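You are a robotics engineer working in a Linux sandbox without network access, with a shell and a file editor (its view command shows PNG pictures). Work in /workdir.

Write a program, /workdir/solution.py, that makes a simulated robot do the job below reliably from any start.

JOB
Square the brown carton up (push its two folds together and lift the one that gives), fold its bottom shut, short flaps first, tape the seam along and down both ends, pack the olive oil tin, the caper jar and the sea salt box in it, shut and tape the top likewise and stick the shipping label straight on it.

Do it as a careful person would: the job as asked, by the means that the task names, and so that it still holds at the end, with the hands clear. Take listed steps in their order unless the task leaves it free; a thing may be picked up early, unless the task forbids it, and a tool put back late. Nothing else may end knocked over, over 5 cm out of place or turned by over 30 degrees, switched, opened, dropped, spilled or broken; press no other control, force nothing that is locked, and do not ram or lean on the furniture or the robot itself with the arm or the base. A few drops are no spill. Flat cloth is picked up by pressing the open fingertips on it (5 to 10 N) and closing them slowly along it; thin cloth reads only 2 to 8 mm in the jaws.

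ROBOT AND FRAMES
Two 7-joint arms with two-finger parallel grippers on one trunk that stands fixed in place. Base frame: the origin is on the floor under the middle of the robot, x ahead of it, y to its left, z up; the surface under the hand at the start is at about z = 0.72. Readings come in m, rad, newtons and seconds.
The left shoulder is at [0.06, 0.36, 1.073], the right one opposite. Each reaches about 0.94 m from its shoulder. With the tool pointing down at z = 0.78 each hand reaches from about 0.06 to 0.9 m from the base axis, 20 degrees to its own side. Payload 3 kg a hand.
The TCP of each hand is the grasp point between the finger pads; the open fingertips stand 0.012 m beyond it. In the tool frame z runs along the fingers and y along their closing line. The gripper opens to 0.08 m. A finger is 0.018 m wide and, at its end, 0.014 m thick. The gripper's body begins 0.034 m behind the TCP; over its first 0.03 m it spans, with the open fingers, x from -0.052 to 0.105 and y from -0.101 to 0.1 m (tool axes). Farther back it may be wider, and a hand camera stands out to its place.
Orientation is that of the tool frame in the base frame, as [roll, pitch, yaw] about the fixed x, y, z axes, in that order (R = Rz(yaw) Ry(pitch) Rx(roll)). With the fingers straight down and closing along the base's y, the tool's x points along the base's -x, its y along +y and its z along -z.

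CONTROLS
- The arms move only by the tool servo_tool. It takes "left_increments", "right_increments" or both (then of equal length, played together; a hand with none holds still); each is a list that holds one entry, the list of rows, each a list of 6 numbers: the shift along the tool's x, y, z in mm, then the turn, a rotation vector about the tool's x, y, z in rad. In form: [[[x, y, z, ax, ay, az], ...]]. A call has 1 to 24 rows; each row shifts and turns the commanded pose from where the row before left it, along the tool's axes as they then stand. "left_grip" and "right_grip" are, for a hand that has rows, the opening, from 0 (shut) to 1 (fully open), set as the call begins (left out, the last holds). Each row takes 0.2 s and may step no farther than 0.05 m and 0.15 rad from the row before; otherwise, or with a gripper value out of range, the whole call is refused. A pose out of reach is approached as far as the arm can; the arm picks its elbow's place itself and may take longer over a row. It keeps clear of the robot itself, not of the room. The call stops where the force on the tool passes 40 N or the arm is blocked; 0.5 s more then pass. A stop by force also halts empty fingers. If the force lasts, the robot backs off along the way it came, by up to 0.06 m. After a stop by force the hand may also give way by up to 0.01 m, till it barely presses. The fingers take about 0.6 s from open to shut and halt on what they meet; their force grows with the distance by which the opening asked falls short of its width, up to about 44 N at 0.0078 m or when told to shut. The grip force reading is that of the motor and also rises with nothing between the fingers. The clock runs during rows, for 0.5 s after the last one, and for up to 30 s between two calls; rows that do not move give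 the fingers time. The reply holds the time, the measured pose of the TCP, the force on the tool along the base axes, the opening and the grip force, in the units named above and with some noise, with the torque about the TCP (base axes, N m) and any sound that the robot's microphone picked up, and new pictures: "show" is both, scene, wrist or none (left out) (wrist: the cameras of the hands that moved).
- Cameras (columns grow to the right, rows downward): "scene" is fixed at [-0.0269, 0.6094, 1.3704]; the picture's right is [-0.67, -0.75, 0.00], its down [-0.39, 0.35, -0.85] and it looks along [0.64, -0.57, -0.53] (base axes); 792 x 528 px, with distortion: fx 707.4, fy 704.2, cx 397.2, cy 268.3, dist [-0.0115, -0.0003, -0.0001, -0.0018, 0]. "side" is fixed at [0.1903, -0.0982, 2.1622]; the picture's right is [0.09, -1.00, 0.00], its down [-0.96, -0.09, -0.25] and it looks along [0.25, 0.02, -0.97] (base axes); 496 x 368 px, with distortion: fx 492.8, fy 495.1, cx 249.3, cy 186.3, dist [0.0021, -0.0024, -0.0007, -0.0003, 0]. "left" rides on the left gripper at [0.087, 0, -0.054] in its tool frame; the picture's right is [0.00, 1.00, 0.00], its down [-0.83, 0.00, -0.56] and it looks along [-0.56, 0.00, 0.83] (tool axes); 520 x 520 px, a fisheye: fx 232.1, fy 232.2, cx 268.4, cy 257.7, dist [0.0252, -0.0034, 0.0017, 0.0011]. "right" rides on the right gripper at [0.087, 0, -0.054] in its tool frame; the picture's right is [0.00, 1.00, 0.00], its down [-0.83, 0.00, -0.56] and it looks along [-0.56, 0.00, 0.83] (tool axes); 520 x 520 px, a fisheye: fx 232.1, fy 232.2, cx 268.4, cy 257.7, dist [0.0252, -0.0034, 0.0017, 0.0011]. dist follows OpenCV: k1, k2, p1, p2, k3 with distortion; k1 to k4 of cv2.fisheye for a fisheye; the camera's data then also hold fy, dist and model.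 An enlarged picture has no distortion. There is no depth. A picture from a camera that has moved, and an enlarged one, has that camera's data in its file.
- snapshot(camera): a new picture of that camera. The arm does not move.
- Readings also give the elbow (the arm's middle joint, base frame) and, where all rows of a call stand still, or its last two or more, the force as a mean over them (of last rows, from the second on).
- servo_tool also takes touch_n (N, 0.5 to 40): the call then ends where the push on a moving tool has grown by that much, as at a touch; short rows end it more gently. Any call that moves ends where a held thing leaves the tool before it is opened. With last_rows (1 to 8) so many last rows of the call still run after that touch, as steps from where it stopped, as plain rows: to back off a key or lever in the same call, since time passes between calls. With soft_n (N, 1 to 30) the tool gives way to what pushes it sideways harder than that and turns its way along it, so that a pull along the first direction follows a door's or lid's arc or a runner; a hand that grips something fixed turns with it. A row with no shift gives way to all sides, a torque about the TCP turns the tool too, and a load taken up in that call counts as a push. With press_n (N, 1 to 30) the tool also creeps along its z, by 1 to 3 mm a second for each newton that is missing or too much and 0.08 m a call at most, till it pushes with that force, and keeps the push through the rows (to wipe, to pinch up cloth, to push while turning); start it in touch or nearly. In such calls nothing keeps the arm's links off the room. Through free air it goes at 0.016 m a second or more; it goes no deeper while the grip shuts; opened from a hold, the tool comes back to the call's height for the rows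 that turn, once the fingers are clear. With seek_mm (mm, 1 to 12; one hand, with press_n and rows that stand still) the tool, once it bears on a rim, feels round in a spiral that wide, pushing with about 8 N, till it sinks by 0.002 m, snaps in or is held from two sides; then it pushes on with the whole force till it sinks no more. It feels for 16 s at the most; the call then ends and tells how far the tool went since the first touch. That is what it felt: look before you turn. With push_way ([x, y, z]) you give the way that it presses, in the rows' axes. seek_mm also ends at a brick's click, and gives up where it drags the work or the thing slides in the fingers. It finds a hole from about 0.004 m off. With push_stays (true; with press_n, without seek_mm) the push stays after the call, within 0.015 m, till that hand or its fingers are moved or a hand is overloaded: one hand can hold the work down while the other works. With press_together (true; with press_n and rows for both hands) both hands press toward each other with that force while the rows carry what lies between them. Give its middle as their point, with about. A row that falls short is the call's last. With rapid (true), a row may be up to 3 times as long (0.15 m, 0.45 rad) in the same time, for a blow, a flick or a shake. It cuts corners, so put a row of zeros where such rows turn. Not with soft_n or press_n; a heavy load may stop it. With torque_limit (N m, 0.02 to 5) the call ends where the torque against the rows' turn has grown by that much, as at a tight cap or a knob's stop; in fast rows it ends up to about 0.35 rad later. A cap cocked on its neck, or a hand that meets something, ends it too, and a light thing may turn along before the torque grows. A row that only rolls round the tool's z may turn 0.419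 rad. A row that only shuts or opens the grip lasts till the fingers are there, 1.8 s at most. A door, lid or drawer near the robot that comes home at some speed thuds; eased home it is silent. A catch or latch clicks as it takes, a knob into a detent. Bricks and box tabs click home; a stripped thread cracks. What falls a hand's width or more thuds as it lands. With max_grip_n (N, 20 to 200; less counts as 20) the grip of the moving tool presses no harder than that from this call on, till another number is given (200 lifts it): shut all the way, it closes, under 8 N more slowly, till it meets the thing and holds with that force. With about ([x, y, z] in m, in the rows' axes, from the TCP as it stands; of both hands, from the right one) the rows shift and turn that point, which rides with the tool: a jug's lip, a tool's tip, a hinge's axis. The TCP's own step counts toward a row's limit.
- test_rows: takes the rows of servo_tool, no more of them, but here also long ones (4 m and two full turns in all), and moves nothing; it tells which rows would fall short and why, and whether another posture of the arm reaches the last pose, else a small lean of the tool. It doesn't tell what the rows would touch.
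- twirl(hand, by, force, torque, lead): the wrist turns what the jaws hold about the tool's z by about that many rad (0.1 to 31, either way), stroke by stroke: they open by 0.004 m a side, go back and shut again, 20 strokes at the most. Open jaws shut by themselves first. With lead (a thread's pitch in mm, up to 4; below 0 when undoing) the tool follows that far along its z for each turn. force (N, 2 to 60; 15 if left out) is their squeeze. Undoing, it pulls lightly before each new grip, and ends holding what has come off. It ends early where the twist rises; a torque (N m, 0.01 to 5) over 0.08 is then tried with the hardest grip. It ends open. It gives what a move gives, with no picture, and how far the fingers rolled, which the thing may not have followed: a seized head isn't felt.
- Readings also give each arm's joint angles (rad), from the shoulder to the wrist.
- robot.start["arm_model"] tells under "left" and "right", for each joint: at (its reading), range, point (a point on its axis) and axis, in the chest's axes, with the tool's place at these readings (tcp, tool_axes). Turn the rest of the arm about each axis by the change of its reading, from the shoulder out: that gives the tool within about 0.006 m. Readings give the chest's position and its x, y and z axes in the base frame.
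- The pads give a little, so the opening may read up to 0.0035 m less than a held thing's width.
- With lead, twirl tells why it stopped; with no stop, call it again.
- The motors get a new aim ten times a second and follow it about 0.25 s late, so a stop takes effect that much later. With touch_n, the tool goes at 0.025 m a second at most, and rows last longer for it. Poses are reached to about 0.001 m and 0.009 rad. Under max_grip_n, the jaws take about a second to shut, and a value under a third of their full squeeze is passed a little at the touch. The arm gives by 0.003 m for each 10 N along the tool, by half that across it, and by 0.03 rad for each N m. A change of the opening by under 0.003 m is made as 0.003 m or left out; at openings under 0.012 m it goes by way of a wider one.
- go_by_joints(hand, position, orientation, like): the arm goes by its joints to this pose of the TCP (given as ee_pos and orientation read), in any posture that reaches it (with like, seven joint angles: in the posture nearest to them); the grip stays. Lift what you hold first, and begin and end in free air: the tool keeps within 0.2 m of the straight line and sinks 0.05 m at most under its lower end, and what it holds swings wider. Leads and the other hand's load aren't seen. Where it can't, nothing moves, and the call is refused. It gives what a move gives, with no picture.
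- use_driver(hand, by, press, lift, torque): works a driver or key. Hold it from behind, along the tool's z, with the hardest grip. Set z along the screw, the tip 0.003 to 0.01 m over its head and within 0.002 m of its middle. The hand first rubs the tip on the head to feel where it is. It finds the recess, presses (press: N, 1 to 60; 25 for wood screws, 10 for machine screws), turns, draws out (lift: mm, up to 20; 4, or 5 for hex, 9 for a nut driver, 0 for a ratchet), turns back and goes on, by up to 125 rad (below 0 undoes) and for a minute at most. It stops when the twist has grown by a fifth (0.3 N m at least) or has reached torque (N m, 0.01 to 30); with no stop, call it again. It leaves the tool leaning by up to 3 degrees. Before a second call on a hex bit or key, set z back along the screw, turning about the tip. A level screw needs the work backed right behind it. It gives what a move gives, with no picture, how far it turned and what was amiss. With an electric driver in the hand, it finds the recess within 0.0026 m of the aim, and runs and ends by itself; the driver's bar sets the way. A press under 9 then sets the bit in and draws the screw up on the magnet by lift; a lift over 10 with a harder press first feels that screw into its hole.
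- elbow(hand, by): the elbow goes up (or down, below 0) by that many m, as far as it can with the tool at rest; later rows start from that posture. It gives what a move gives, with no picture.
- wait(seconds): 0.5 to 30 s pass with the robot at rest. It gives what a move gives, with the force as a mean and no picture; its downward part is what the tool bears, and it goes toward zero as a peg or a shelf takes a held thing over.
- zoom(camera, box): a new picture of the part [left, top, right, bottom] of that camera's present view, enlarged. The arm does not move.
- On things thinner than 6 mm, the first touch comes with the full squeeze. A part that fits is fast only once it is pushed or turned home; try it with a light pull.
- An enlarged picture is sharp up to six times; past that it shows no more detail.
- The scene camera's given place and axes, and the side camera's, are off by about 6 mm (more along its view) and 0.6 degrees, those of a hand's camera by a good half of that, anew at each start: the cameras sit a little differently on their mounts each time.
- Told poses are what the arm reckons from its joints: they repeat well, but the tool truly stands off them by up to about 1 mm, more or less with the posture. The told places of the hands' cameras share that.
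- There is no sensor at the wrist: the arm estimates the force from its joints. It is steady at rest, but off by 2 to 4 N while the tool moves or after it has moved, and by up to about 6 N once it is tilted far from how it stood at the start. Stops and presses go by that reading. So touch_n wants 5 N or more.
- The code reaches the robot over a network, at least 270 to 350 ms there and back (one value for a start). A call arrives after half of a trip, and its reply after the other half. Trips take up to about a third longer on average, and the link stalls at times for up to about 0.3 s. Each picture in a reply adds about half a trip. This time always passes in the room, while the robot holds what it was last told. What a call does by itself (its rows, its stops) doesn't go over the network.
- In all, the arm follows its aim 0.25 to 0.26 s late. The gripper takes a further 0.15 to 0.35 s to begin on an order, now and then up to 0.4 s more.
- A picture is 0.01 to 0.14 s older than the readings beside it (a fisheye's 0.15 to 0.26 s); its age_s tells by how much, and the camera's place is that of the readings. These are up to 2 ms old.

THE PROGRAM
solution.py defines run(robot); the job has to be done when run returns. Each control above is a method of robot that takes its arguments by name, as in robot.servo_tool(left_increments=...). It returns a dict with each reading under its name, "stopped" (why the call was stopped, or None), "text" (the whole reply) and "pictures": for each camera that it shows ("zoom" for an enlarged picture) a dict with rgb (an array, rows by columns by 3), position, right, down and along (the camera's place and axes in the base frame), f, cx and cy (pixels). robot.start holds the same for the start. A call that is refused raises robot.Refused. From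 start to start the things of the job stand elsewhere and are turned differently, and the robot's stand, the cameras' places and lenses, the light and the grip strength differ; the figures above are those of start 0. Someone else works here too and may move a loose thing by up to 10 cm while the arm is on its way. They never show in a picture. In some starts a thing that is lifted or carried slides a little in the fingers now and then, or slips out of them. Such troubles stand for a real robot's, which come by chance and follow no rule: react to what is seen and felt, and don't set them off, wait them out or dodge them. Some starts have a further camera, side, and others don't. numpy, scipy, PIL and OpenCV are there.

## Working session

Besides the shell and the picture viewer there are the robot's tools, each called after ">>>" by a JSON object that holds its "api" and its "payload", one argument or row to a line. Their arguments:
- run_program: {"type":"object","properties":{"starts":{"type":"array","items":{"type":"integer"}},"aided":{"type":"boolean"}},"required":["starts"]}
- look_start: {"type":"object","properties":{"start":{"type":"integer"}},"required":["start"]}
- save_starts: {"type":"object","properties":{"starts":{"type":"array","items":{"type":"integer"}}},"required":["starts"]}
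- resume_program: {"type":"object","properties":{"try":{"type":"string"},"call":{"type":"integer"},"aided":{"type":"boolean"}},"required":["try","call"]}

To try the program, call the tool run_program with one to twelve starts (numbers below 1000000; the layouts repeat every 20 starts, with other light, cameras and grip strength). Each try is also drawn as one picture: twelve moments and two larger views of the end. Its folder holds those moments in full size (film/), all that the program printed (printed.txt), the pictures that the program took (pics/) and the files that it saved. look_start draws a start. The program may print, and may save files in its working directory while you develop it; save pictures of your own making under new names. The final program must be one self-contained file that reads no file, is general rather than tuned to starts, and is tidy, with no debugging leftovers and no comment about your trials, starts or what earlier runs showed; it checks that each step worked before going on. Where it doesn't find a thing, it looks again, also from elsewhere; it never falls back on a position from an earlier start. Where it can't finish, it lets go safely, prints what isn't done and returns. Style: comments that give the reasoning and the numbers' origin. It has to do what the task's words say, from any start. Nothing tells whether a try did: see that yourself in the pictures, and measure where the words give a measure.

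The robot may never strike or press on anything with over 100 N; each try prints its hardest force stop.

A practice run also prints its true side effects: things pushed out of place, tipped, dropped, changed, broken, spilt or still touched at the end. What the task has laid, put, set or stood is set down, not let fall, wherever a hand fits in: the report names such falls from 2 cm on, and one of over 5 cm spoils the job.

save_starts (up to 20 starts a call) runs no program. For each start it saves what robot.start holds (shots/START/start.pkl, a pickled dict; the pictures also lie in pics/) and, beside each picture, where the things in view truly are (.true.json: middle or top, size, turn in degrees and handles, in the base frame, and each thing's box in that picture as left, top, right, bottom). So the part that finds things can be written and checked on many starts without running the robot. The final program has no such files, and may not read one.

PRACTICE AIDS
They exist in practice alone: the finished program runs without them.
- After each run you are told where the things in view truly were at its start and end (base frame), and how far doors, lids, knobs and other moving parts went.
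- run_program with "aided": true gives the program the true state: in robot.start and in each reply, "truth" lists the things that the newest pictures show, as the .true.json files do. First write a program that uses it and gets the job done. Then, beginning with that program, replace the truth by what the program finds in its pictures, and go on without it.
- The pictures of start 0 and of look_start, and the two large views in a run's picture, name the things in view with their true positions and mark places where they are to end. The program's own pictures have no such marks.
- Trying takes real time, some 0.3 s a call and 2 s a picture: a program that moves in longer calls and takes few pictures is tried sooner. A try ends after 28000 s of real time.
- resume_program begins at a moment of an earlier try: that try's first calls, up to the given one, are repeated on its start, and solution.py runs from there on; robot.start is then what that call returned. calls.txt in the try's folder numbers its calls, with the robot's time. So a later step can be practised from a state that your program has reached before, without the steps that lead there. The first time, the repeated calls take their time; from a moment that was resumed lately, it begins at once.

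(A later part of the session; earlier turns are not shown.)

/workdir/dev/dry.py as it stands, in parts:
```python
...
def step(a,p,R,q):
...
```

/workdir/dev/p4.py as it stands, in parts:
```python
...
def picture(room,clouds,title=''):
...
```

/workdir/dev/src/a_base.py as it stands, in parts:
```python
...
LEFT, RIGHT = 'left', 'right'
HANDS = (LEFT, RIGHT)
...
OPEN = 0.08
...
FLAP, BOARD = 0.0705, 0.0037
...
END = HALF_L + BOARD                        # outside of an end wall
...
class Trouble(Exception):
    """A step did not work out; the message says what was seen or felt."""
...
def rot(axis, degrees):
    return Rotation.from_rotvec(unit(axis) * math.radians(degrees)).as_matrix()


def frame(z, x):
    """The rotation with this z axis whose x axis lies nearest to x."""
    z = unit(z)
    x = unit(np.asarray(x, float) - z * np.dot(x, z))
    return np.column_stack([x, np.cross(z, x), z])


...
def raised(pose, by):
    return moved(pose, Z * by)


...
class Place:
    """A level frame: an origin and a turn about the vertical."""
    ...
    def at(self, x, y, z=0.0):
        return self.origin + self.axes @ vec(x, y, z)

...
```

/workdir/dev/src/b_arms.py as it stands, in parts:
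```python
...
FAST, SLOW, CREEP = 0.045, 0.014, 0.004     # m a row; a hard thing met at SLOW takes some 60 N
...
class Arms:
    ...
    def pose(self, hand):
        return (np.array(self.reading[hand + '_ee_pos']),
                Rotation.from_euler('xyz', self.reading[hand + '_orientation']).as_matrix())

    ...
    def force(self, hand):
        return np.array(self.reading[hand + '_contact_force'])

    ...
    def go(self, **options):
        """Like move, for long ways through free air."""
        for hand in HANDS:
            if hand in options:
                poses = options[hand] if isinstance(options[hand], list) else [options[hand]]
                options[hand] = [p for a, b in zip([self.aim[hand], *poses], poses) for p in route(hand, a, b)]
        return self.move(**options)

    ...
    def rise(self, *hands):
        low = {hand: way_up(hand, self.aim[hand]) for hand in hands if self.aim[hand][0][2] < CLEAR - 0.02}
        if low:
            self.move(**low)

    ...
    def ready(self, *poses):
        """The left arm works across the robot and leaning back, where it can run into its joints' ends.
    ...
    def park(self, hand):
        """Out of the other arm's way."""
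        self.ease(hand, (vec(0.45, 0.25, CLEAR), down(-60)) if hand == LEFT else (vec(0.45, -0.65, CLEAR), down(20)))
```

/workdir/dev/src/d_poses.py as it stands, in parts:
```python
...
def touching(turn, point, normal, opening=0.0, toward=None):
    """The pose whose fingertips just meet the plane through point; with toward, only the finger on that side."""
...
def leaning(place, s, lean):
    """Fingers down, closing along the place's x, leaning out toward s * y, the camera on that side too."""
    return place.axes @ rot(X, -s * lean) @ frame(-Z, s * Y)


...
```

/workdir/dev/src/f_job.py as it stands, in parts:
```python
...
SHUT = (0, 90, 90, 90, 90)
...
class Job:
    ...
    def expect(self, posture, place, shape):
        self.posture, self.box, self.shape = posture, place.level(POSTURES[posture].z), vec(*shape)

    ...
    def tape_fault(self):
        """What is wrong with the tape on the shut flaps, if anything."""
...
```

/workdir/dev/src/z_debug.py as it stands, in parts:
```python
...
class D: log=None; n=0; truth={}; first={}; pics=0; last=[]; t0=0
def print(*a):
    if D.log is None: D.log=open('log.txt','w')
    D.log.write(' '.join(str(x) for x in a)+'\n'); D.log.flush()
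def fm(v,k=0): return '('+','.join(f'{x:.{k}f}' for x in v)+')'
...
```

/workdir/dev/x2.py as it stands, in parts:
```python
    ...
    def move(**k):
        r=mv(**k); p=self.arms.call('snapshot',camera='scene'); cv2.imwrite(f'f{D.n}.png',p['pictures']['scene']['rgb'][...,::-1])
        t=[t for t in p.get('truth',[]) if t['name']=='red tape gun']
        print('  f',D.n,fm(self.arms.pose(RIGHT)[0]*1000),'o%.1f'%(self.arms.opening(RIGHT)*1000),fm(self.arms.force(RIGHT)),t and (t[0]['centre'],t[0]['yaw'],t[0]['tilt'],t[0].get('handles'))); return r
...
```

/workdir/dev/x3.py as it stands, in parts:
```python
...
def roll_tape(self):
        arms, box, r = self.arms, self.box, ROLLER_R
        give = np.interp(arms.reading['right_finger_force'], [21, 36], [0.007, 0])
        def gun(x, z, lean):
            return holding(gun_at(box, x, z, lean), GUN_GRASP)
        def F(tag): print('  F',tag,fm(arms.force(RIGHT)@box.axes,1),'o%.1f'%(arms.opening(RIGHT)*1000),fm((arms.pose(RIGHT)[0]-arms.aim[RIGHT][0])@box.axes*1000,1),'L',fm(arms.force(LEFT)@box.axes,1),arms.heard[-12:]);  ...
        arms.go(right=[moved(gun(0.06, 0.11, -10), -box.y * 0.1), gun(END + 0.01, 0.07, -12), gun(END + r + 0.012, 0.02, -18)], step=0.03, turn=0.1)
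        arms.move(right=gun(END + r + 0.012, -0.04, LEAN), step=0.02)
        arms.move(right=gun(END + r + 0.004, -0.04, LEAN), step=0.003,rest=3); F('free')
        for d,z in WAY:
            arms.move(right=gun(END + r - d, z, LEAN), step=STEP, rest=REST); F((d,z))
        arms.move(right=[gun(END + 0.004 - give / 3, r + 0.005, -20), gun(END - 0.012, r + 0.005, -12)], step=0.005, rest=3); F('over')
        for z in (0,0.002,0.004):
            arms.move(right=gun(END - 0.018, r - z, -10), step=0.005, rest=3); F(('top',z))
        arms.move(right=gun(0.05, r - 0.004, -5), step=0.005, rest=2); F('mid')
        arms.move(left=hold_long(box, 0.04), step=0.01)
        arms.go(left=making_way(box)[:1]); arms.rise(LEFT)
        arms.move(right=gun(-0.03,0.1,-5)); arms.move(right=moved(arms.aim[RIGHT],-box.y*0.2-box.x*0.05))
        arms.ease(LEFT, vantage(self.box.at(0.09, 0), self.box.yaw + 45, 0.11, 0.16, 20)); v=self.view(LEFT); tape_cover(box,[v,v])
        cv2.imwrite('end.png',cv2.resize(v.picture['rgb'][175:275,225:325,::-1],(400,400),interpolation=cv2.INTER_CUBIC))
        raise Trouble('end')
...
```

View /tmp/a.jpg

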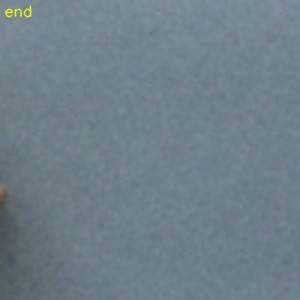

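```bash
cd /workdir/dev; cat > x5.py <<'E'
def do(self,name,step): step()
Job.do=do
def shut_and_tape(self):
    arms=self.arms; arms.aim={h:arms.pose(h) for h in HANDS}; arms.wide=True; D.n=157
    self.expect('upended',Place(.444,-.137,44),SHUT)
    def look(n):
        print(self.tape_fault()); v=self.last_views[0]
        cv2.imwrite(f'end{n}.png',cv2.resize(v.picture['rgb'][175:275,225:325,::-1],(400,400),interpolation=cv2.INTER_CUBIC))
    look(0); box=self.box
    hold=lambda z: touching(leaning(box,-1,30),box.at(-0.02,-0.05,BOARD+z),Z,OPEN)
    turn=box.axes@rot(Y,60)@frame(-Z,X)
    print(fm(turn[:,2],2),fm(turn[:,0],2))
    rub=lambda d,z,y=0: touching(turn,box.at(END-d,y,z),box.x,0.01)
    arms.park(LEFT)
    arms.go(right=hold(0.1),grip=OPEN); arms.move(right=hold(0.02),step=0.02); arms.move(right=hold(-0.006),step=CREEP,rest=2)
    arms.ready(raised(rub(-0.03,-0.04),0.15),rub(-0.03,-0.04))
    arms.go(left=[raised(rub(-0.03,-0.04),0.15),rub(-0.03,-0.04)],grip=0.01)
    def F(tag): print('  F',tag,fm(arms.force(LEFT)@box.axes,1),'R',fm(arms.force(RIGHT)@box.axes,1),arms.heard[-12:]); arms.heard=''
    arms.move(left=rub(-0.005,-0.05),step=CREEP,rest=2); F('free')
    for z in (-0.05,-0.04,-0.03,-0.02,-0.01,-0.003):
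        arms.move(left=rub(0.004,z),step=0.002,rest=3); F(z)
    arms.move(left=rub(-0.03,-0.003),step=0.01)
    arms.move(right=hold(0.05),step=0.01)
    arms.rise(*HANDS); look(1)
    raise Trouble('end')
Job.shut_and_tape=shut_and_tape
E
./B 081_start124 5 last=6 x5.py
```

```text
resume 081_start124 call 86
```

>>> {"api": "resume_program", "payload": {
  "try": "081_start124",
  "call": 157,
  "aided": true
}}

```text
start 124: the program ran to its end; ended at 460 s after 31 calls; force stops 1, the hardest at 40 N; side effects: none; picture: runs/084_start124/film.png
truly, at the start (base frame, m): brown carton middle [0.552, -0.034, 0.722], turned -95.0 degrees; olive oil tin middle [0.421, 0.143, 0.74], turned -178.0 degrees; brown carton inside top [0.508, -0.03, 0.793], turned -95.0 degrees; caper jar middle [0.358, 0.236, 0.753], turned 135.0 degrees; sea salt box middle [0.583, 0.157, 0.74], turned -43.0 degrees; shipping label middle [0.704, 0.076, 0.795], turned -69.0 degrees; brown carton back wall middle [0.54, -0.173, 0.731], turned to 178.0 degrees (shut 90.0, open 0.0); brown carton back bottom flap middle [0.454, -0.165, 0.731], turned to 0.0 degrees (shut 90.0, open 0.0); brown carton front bottom flap middle [0.466, -0.026, 0.722], turned to 0.0 degrees (shut 90.0, open 0.0); brown carton left wall middle [0.556, 0.001, 0.728], turned to 2.0 degrees (shut 90.0, open 0.0); brown carton left bottom flap middle [0.473, 0.009, 0.728], turned to 0.0 degrees (shut 90.0, open 0.0); brown carton right wall middle [0.537, -0.208, 0.724], turned to 2.0 degrees (shut 90.0, open 0.0); brown carton right bottom flap middle [0.455, -0.2, 0.724], turned to -0.0 degrees (shut 90.0, open 0.0); brown carton back top flap middle [0.626, -0.181, 0.731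], turned to 0.0 degrees (shut 90.0, open 0.0); brown carton front top flap middle [0.638, -0.041, 0.722], turned to 0.0 degrees (shut 90.0, open 0.0); brown carton left top flap middle [0.638, -0.006, 0.728], turned to 0.0 degrees (shut 90.0, open 0.0)
truly, at the end (base frame, m): brown carton middle [0.394, -0.085, 0.841], turned -136.0 degrees; olive oil tin middle [0.421, 0.143, 0.74], turned -178.0 degrees; brown carton inside top [0.444, -0.137, 0.886], turned -136.0 degrees; caper jar middle [0.358, 0.236, 0.753], turned 135.0 degrees; sea salt box middle [0.583, 0.157, 0.74], turned -43.0 degrees; shipping label middle [0.704, 0.076, 0.795], turned -69.0 degrees; brown carton right bottom flap middle [0.391, -0.188, 0.888], turned to 89.9 degrees (shut 90.0, open 0.0); brown carton left bottom flap middle [0.493, -0.088, 0.888], turned to 89.9 degrees (shut 90.0, open 0.0); brown carton right wall middle [0.365, -0.212, 0.841], turned to 88.3 degrees (shut 90.0, open 0.0); brown carton left wall middle [0.52, -0.065, 0.841], turned to 88.3 degrees (shut 90.0, open 0.0); brown carton back bottom flap middle [0.466, -0.166, 0.892], turned to 90.3 degrees (shut 90.0, open 0.0); brown carton front bottom flap middle [0.419, -0.111, 0.892], turned to 90.2 degrees (shut 90.0, open 0.0); brown carton back wall middle [0.49, -0.192, 0.841], turned to 91.7 degrees (shut 90.0, open 0.0); brown carton left top flap middle [0.52, -0.065, 0.759], turned to 0.0 degrees (shut 90.0, open 0.0); brown carton right top flap middle [0.365, -0.212, 0.759], turned to -0.0 degrees (shut 90.0, open 0.0); brown carton back top flap middle [0.489, -0.191, 0.755], turned to 1.9 degrees (shut 90.0, open 0.0)
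truly, parts that move: brown carton back wall turns from 90 (shut) to 0 (open) degrees: 178 at the start, 90.5 to 178 on the way, 91.7 at the end; brown carton back bottom flap turns from 90 (shut) to 0 (open) degrees: 0 at the start, -0.1 to 90.3 on the way, 90.3 at the end; brown carton front bottom flap turns from 90 (shut) to 0 (open) degrees: 0 at the start, 0 to 90.3 on the way, 90.2 at the end; brown carton left wall turns from 90 (shut) to 0 (open) degrees: 2 at the start, 2 to 89.5 on the way, 88.3 at the end; brown carton left bottom flap turns from 90 (shut) to 0 (open) degrees: 0 at the start, 0 to 96.3 on the way, 89.9 at the end; brown carton right wall turns from 90 (shut) to 0 (open) degrees: 2 at the start, 2 to 89.5 on the way, 88.3 at the end; brown carton right bottom flap turns from 90 (shut) to 0 (open) degrees: -0 at the start, -0 to 95.7 on the way, 89.9 at the end; brown carton back top flap turns from 90 (shut) to 0 (open) degrees: 0 at the start, -1.9 to 2.4 on the way, 1.9 at the end
```

```bash
cd /workdir/dev; grep -v " see " /workdir/runs/084*/log.txt | cut -c1-200; ./M @84 2 300 'end?'
```

```text
[5] shutting and taping the bottom #87 t402
  tape (1.000,0.010,0.066) v163l
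the tape covers 100% of the seam and runs 10 mm down one end
(-0.63,-0.60,-0.50) (0.36,0.35,-0.87)
  F free (0.3,-2.3,-0.4) R (-3.8,-2.4,12.3) 
  F -0.05 (5.0,-1.6,0.5) R (-4.3,-2.1,12.5) 
  F -0.04 (4.3,-1.5,-0.8) R (-4.3,-2.1,12.4) 
  F -0.03 (4.0,-2.0,0.0) R (-4.4,-2.2,12.5) 
  F -0.02 (4.2,-2.2,-1.9) R (-4.3,-2.1,12.6) 
  F -0.01 (3.6,-1.8,-1.1) R (-4.3,-2.1,12.6) 
  F -0.003 (-0.6,-1.8,-0.7) R (-4.1,-2.6,12.2) 
  tape (1.000,0.010,0.066) v183l
the tape covers 100% of the seam and runs 10 mm down one end
FAILED #184 Trouble('end')
run:2562 do:2572 shut_and_tape:2596 
```

View /tmp/a.jpg

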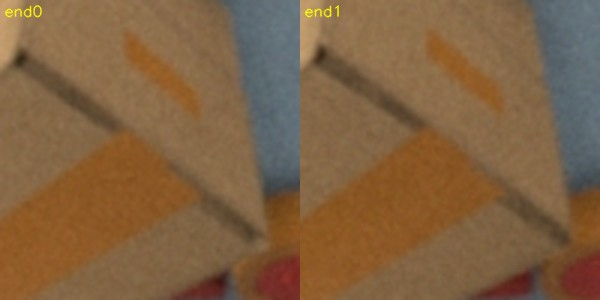

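```bash
cd /workdir/dev; sed -i 's/for z in (-0.05,-0.04,-0.03,-0.02,-0.01,-0.003):/for z in (-0.05,-0.04,-0.03,-0.02,-0.01,-0.006):/; s/arms.move(left=rub(0.004,z),step=0.002,rest=3); F(z)/arms.move(left=rub(0.010,z),step=0.002,rest=3); F(z)/; s/hold(-0.006)/hold(-0.009)/' x5.py; ./B 081_start124 5 last=6 x5.py
```

```text
resume 081_start124 call 86
```

>>> {"api": "resume_program", "payload": {
  "try": "081_start124",
  "call": 157,
  "aided": true
}}

```text
start 124: the program ran to its end; ended at 460 s after 31 calls; force stops 0; side effects: none; picture: runs/085_start124/film.png
truly, at the start (base frame, m): brown carton middle [0.552, -0.034, 0.722], turned -95.0 degrees; olive oil tin middle [0.421, 0.143, 0.74], turned -178.0 degrees; brown carton inside top [0.508, -0.03, 0.793], turned -95.0 degrees; caper jar middle [0.358, 0.236, 0.753], turned 135.0 degrees; sea salt box middle [0.583, 0.157, 0.74], turned -43.0 degrees; shipping label middle [0.704, 0.076, 0.795], turned -69.0 degrees; brown carton back wall middle [0.54, -0.173, 0.731], turned to 178.0 degrees (shut 90.0, open 0.0); brown carton back bottom flap middle [0.454, -0.165, 0.731], turned to 0.0 degrees (shut 90.0, open 0.0); brown carton front bottom flap middle [0.466, -0.026, 0.722], turned to 0.0 degrees (shut 90.0, open 0.0); brown carton left wall middle [0.556, 0.001, 0.728], turned to 2.0 degrees (shut 90.0, open 0.0); brown carton left bottom flap middle [0.473, 0.009, 0.728], turned to 0.0 degrees (shut 90.0, open 0.0); brown carton right wall middle [0.537, -0.208, 0.724], turned to 2.0 degrees (shut 90.0, open 0.0); brown carton right bottom flap middle [0.455, -0.2, 0.724], turned to -0.0 degrees (shut 90.0, open 0.0); brown carton back top flap middle [0.626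, -0.181, 0.731], turned to 0.0 degrees (shut 90.0, open 0.0); brown carton front top flap middle [0.638, -0.041, 0.722], turned to 0.0 degrees (shut 90.0, open 0.0); brown carton left top flap middle [0.638, -0.006, 0.728], turned to 0.0 degrees (shut 90.0, open 0.0)
truly, at the end (base frame, m): brown carton middle [0.393, -0.085, 0.841], turned -136.0 degrees; olive oil tin middle [0.421, 0.143, 0.74], turned -178.0 degrees; brown carton inside top [0.443, -0.137, 0.886], turned -136.0 degrees; caper jar middle [0.358, 0.236, 0.753], turned 135.0 degrees; sea salt box middle [0.583, 0.157, 0.74], turned -43.0 degrees; shipping label middle [0.704, 0.076, 0.795], turned -69.0 degrees; brown carton left bottom flap middle [0.492, -0.088, 0.888], turned to 90.0 degrees (shut 90.0, open 0.0); brown carton right bottom flap middle [0.391, -0.188, 0.888], turned to 90.0 degrees (shut 90.0, open 0.0); brown carton left wall middle [0.519, -0.065, 0.841], turned to 88.4 degrees (shut 90.0, open 0.0); brown carton right wall middle [0.364, -0.212, 0.841], turned to 88.4 degrees (shut 90.0, open 0.0); brown carton back bottom flap middle [0.465, -0.166, 0.892], turned to 90.3 degrees (shut 90.0, open 0.0); brown carton front bottom flap middle [0.418, -0.111, 0.892], turned to 90.2 degrees (shut 90.0, open 0.0); brown carton back wall middle [0.49, -0.192, 0.841], turned to 91.6 degrees (shut 90.0, open 0.0); brown carton left top flap middle [0.519, -0.065, 0.759], turned to 0.0 degrees (shut 90.0, open 0.0); brown carton right top flap middle [0.364, -0.212, 0.759], turned to -0.0 degrees (shut 90.0, open 0.0); brown carton front top flap middle [0.393, -0.085, 0.755], turned to 0.3 degrees (shut 90.0, open 0.0)
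truly, parts that move: brown carton back wall turns from 90 (shut) to 0 (open) degrees: 178 at the start, 91.6 to 178 on the way, 91.6 at the end; brown carton back bottom flap turns from 90 (shut) to 0 (open) degrees: 0 at the start, 0 to 90.3 on the way, 90.3 at the end; brown carton front bottom flap turns from 90 (shut) to 0 (open) degrees: 0 at the start, 0 to 90.3 on the way, 90.2 at the end; brown carton left wall turns from 90 (shut) to 0 (open) degrees: 2 at the start, 2 to 88.4 on the way, 88.4 at the end; brown carton left bottom flap turns from 90 (shut) to 0 (open) degrees: 0 at the start, 0 to 90 on the way, 90 at the end; brown carton right wall turns from 90 (shut) to 0 (open) degrees: 2 at the start, 2 to 88.4 on the way, 88.4 at the end; brown carton right bottom flap turns from 90 (shut) to 0 (open) degrees: -0 at the start, -0 to 90 on the way, 90 at the end; brown carton back top flap turns from 90 (shut) to 0 (open) degrees: 0 at the start, 0 to 3.2 on the way, 1.8 at the end
```

```bash
cd /workdir/dev; grep -v " see " /workdir/runs/085*/log.txt | cut -c1-200; cat /workdir/runs/085*/printed.txt | head -5; ./M @85 2 300 'end?'
```

```text
[5] shutting and taping the bottom #87 t402
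  tape (1.000,0.010,0.066) v163l
the tape covers 100% of the seam and runs 10 mm down one end
(-0.63,-0.60,-0.50) (0.36,0.35,-0.87)
  F free (-0.2,-2.0,0.3) R (-6.2,-1.3,23.4) 
  F -0.05 (11.3,-1.1,-0.3) R (-8.0,-1.0,24.0) 
  F -0.04 (11.4,-2.0,-0.4) R (-8.2,-1.0,24.0) 
  F -0.03 (10.4,-1.0,0.1) R (-8.2,-1.1,24.2) 
  F -0.02 (10.4,-2.3,-1.9) R (-8.2,-1.1,24.2) 
  F -0.01 (9.3,-0.8,-0.1) R (-8.6,-1.2,24.1) 
  F -0.006 (7.1,-2.0,-1.6) R (-8.2,-1.1,24.0) 
  tape (1.000,0.010,0.066) v183l
the tape covers 100% of the seam and runs 10 mm down one end
FAILED #184 Trouble('end')
run:2562 do:2572 shut_and_tape:2596 
```

View /tmp/a.jpg

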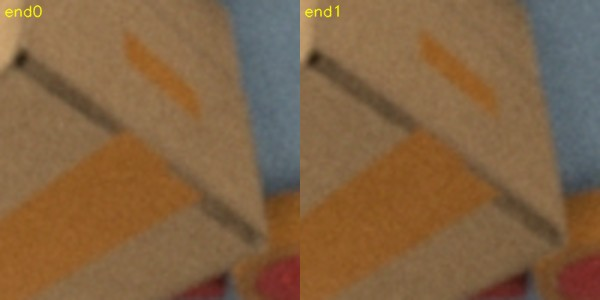

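```bash
cd /workdir/dev; cat x3.py > x4.py; cat >> x4.py <<'E'
LEAN=0; STEP=0.005; REST=1
WAY=[(0.009,-0.04),(0.0125,-0.022),(0.016,-0.004),(0.013,0.006)]
E
sed -i 's/gun(END + 0.004 - give \/ 3, r + 0.005, -20), gun(END - 0.012, r + 0.005, -12)/gun(END + 0.004 - give \/ 3, r + 0.005, max(LEAN,-20)), gun(END - 0.012, r + 0.005, -10)/' x4.py; ./B 081_start124 5 last=6 x4.py
```

```text
resume 081_start124 call 86
```

>>> {"api": "resume_program", "payload": {
  "try": "081_start124",
  "call": 86,
  "aided": true
}}

```text
start 124: the program ran to its end; ended at 300 s after 39 calls; force stops 0; side effects: order gun on the floor; order back bottom is still touched; order front bottom is still touched; picture: runs/086_start124/film.png
truly, at the start (base frame, m): brown carton middle [0.552, -0.034, 0.722], turned -95.0 degrees; olive oil tin middle [0.421, 0.143, 0.74], turned -178.0 degrees; brown carton inside top [0.508, -0.03, 0.793], turned -95.0 degrees; caper jar middle [0.358, 0.236, 0.753], turned 135.0 degrees; sea salt box middle [0.583, 0.157, 0.74], turned -43.0 degrees; shipping label middle [0.704, 0.076, 0.795], turned -69.0 degrees; brown carton back wall middle [0.54, -0.173, 0.731], turned to 178.0 degrees (shut 90.0, open 0.0); brown carton back bottom flap middle [0.454, -0.165, 0.731], turned to 0.0 degrees (shut 90.0, open 0.0); brown carton front bottom flap middle [0.466, -0.026, 0.722], turned to 0.0 degrees (shut 90.0, open 0.0); brown carton left wall middle [0.556, 0.001, 0.728], turned to 2.0 degrees (shut 90.0, open 0.0); brown carton left bottom flap middle [0.473, 0.009, 0.728], turned to 0.0 degrees (shut 90.0, open 0.0); brown carton right wall middle [0.537, -0.208, 0.724], turned to 2.0 degrees (shut 90.0, open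 0.0); brown carton right bottom flap middle [0.455, -0.2, 0.724], turned to -0.0 degrees (shut 90.0, open 0.0); brown carton back top flap middle [0.626, -0.181, 0.731], turned to 0.0 degrees (shut 90.0, open 0.0); brown carton front top flap middle [0.638, -0.041, 0.722], turned to 0.0 degrees (shut 90.0, open 0.0); brown carton left top flap middle [0.638, -0.006, 0.728], turned to 0.0 degrees (shut 90.0, open 0.0)
truly, at the end (base frame, m): brown carton middle [0.395, -0.084, 0.841], turned -137.0 degrees; olive oil tin middle [0.421, 0.143, 0.74], turned -178.0 degrees; brown carton inside top [0.444, -0.136, 0.886], turned -137.0 degrees; caper jar middle [0.358, 0.236, 0.753], turned 135.0 degrees; sea salt box middle [0.583, 0.157, 0.74], turned -43.0 degrees; shipping label middle [0.704, 0.076, 0.795], turned -69.0 degrees; brown carton right bottom flap middle [0.392, -0.186, 0.889], turned to 89.5 degrees (shut 90.0, open 0.0); brown carton front bottom flap middle [0.419, -0.11, 0.894], turned to 86.5 degrees (shut 90.0, open 0.0); brown carton back bottom flap middle [0.467, -0.164, 0.894], turned to 86.4 degrees (shut 90.0, open 0.0); brown carton right wall middle [0.365, -0.21, 0.841], turned to 88.7 degrees (shut 90.0, open 0.0); brown carton back wall middle [0.491, -0.19, 0.841], turned to 91.3 degrees (shut 90.0, open 0.0); brown carton left bottom flap middle [0.494, -0.088, 0.889], turned to 89.5 degrees (shut 90.0, open 0.0); brown carton left wall middle [0.521, -0.064, 0.841], turned to 88.7 degrees (shut 90.0, open 0.0); brown carton right top flap middle [0.365, -0.21, 0.759], turned to -0.0 degrees (shut 90.0, open 0.0); brown carton front top flap middle [0.396, -0.085, 0.755], turned to 3.2 degrees (shut 90.0, open 0.0); brown carton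 back top flap middle [0.492, -0.191, 0.755], turned to -0.7 degrees (shut 90.0, open 0.0)
truly, parts that move: brown carton back wall turns from 90 (shut) to 0 (open) degrees: 178 at the start, 90.5 to 178 on the way, 91.3 at the end; brown carton back bottom flap turns from 90 (shut) to 0 (open) degrees: 0 at the start, -0.1 to 90.3 on the way, 86.4 at the end; brown carton front bottom flap turns from 90 (shut) to 0 (open) degrees: 0 at the start, 0 to 90.3 on the way, 86.5 at the end; brown carton left wall turns from 90 (shut) to 0 (open) degrees: 2 at the start, 2 to 89.5 on the way, 88.7 at the end; brown carton left bottom flap turns from 90 (shut) to 0 (open) degrees: 0 at the start, 0 to 95.9 on the way, 89.5 at the end; brown carton right wall turns from 90 (shut) to 0 (open) degrees: 2 at the start, 2 to 89.5 on the way, 88.7 at the end; brown carton right bottom flap turns from 90 (shut) to 0 (open) degrees: -0 at the start, -0 to 95.1 on the way, 89.5 at the end; brown carton back top flap turns from 90 (shut) to 0 (open) degrees: 0 at the start, -2 to 0.9 on the way, -0.7 at the end
```

```bash
cd /workdir/dev; grep "  F \|tape (\|heard\|FAIL" /workdir/runs/086*/log.txt | sed 's/L (.*) //' | cut -c1-200; ./M @86 1 300 end
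```

```text
  #122 servo heard: thud, thud, thud | stopped in row 6 (right hand): the held thing left the tool; the commanded pose is now the measured one
FAILED #122 Trouble('stopped in row 6 (right hand): the held thing left the tool; the commanded pose is now the measured one')Traceback (most recent call last):
  File "/workdir/dev/./M", line 18, in <module>
    cv2.imwrite('/tmp/a.jpg',np.vstack(rows),[1,90])
                             ~~~~~~~~~^^^^^^
    return _nx.concatenate(arrs, 0, dtype=dtype, casting=casting)
           ~~~~~~~~~~~~~~~^^^^^^^^^^^^^^^^^^^^^^^^^^^^^^^^^^^^^^^
ValueError: need at least one array to concatenate
```

View /tmp/a.jpg

```text
The path /tmp/a.jpg does not exist. Please provide a valid path.
```

```bash
cd /workdir/dev; ls; wc -l src/*; ls ../runs | tail -20
```

```text
B
G
L
M
Q
_r.py
aik.py
c1.py
c2.py
col.py
d2.py
d3.py
d4.py
d5.py
d6.py
d7.py
dry.py
e1.py
e10.py
e11.py
e12.py
e13.py
e14.py
e15.py
e16.py
e17.py
e18.py
e19.py
e2.py
e20.py
e21.py
e22.py
e23.py
e24.py
e25.py
e26.py
e27.py
e28.py
e29.py
e3.py
e30.py
e31.py
e32.py
e33.py
e34.py
e35.py
e36.py
e37.py
e38.py
e39.py
e4.py
e40.py
e41.py
e42.py
e43.py
e44.py
e45.py
e46.py
e47.py
e48.py
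e49.py
e5.py
e6.py
e7.py
e8.py
e9.py
eps.pkl
ev.py
ev2.py
hovers.pkl
k1.py
k2.py
k3.py
k4.py
k5.py
k6.py
k7.py
kin.py
lib0.py
lib1.py
lib2.py
lib3.py
lib4.py
mk.sh
ortho.py
p1.py
p2.py
p3.py
p4.py
p5.py
p6.py
p7.py
p8.py
rec.py
rooms.pkl
s1.py
s2.py
s3.py
s4.py
s5.py
s6.py
s7.py
s8.py
s9.py
src
src_bak1
src_bak2
src_bak3
src_bak4
src_bak5
src_bak6
src_bak7
src_bak8
sub.py
t1.py
t10.py
t11.py
t12.py
t13.py
t14.py
t2.py
t20.py
t21.py
t22.py
t23.py
t24.py
t25.py
t26.py
t27.py
t28.py
t29.py
t3.py
t30.py
t31.py
t32.py
t33.py
t34.py
t35.py
t36.py
t4.py
t5.py
t6.py
t7.py
t8.py
t9.py
tab.py
v1.py
v2.py
v3.py
w1.py
w2.py
w3.py
w4.py
x1.py
x2.py
x3.py
x4.py
x5.py
x_tin.py
   219 src/a_base.py
   261 src/b_arms.py
   398 src/c_vision.py
   276 src/d_poses.py
   403 src/e_room.py
   869 src/f_job.py
   142 src/z_debug.py
  2568 total
079_start115
079_start116
080_start104
081_start121
081_start122
081_start124
081_start125
081_start129
081_start130
081_start132
081_start134
081_start136
081_start137
081_start138
081_start139
082_start124
083_start124
084_start124
085_start124
086_start124
```

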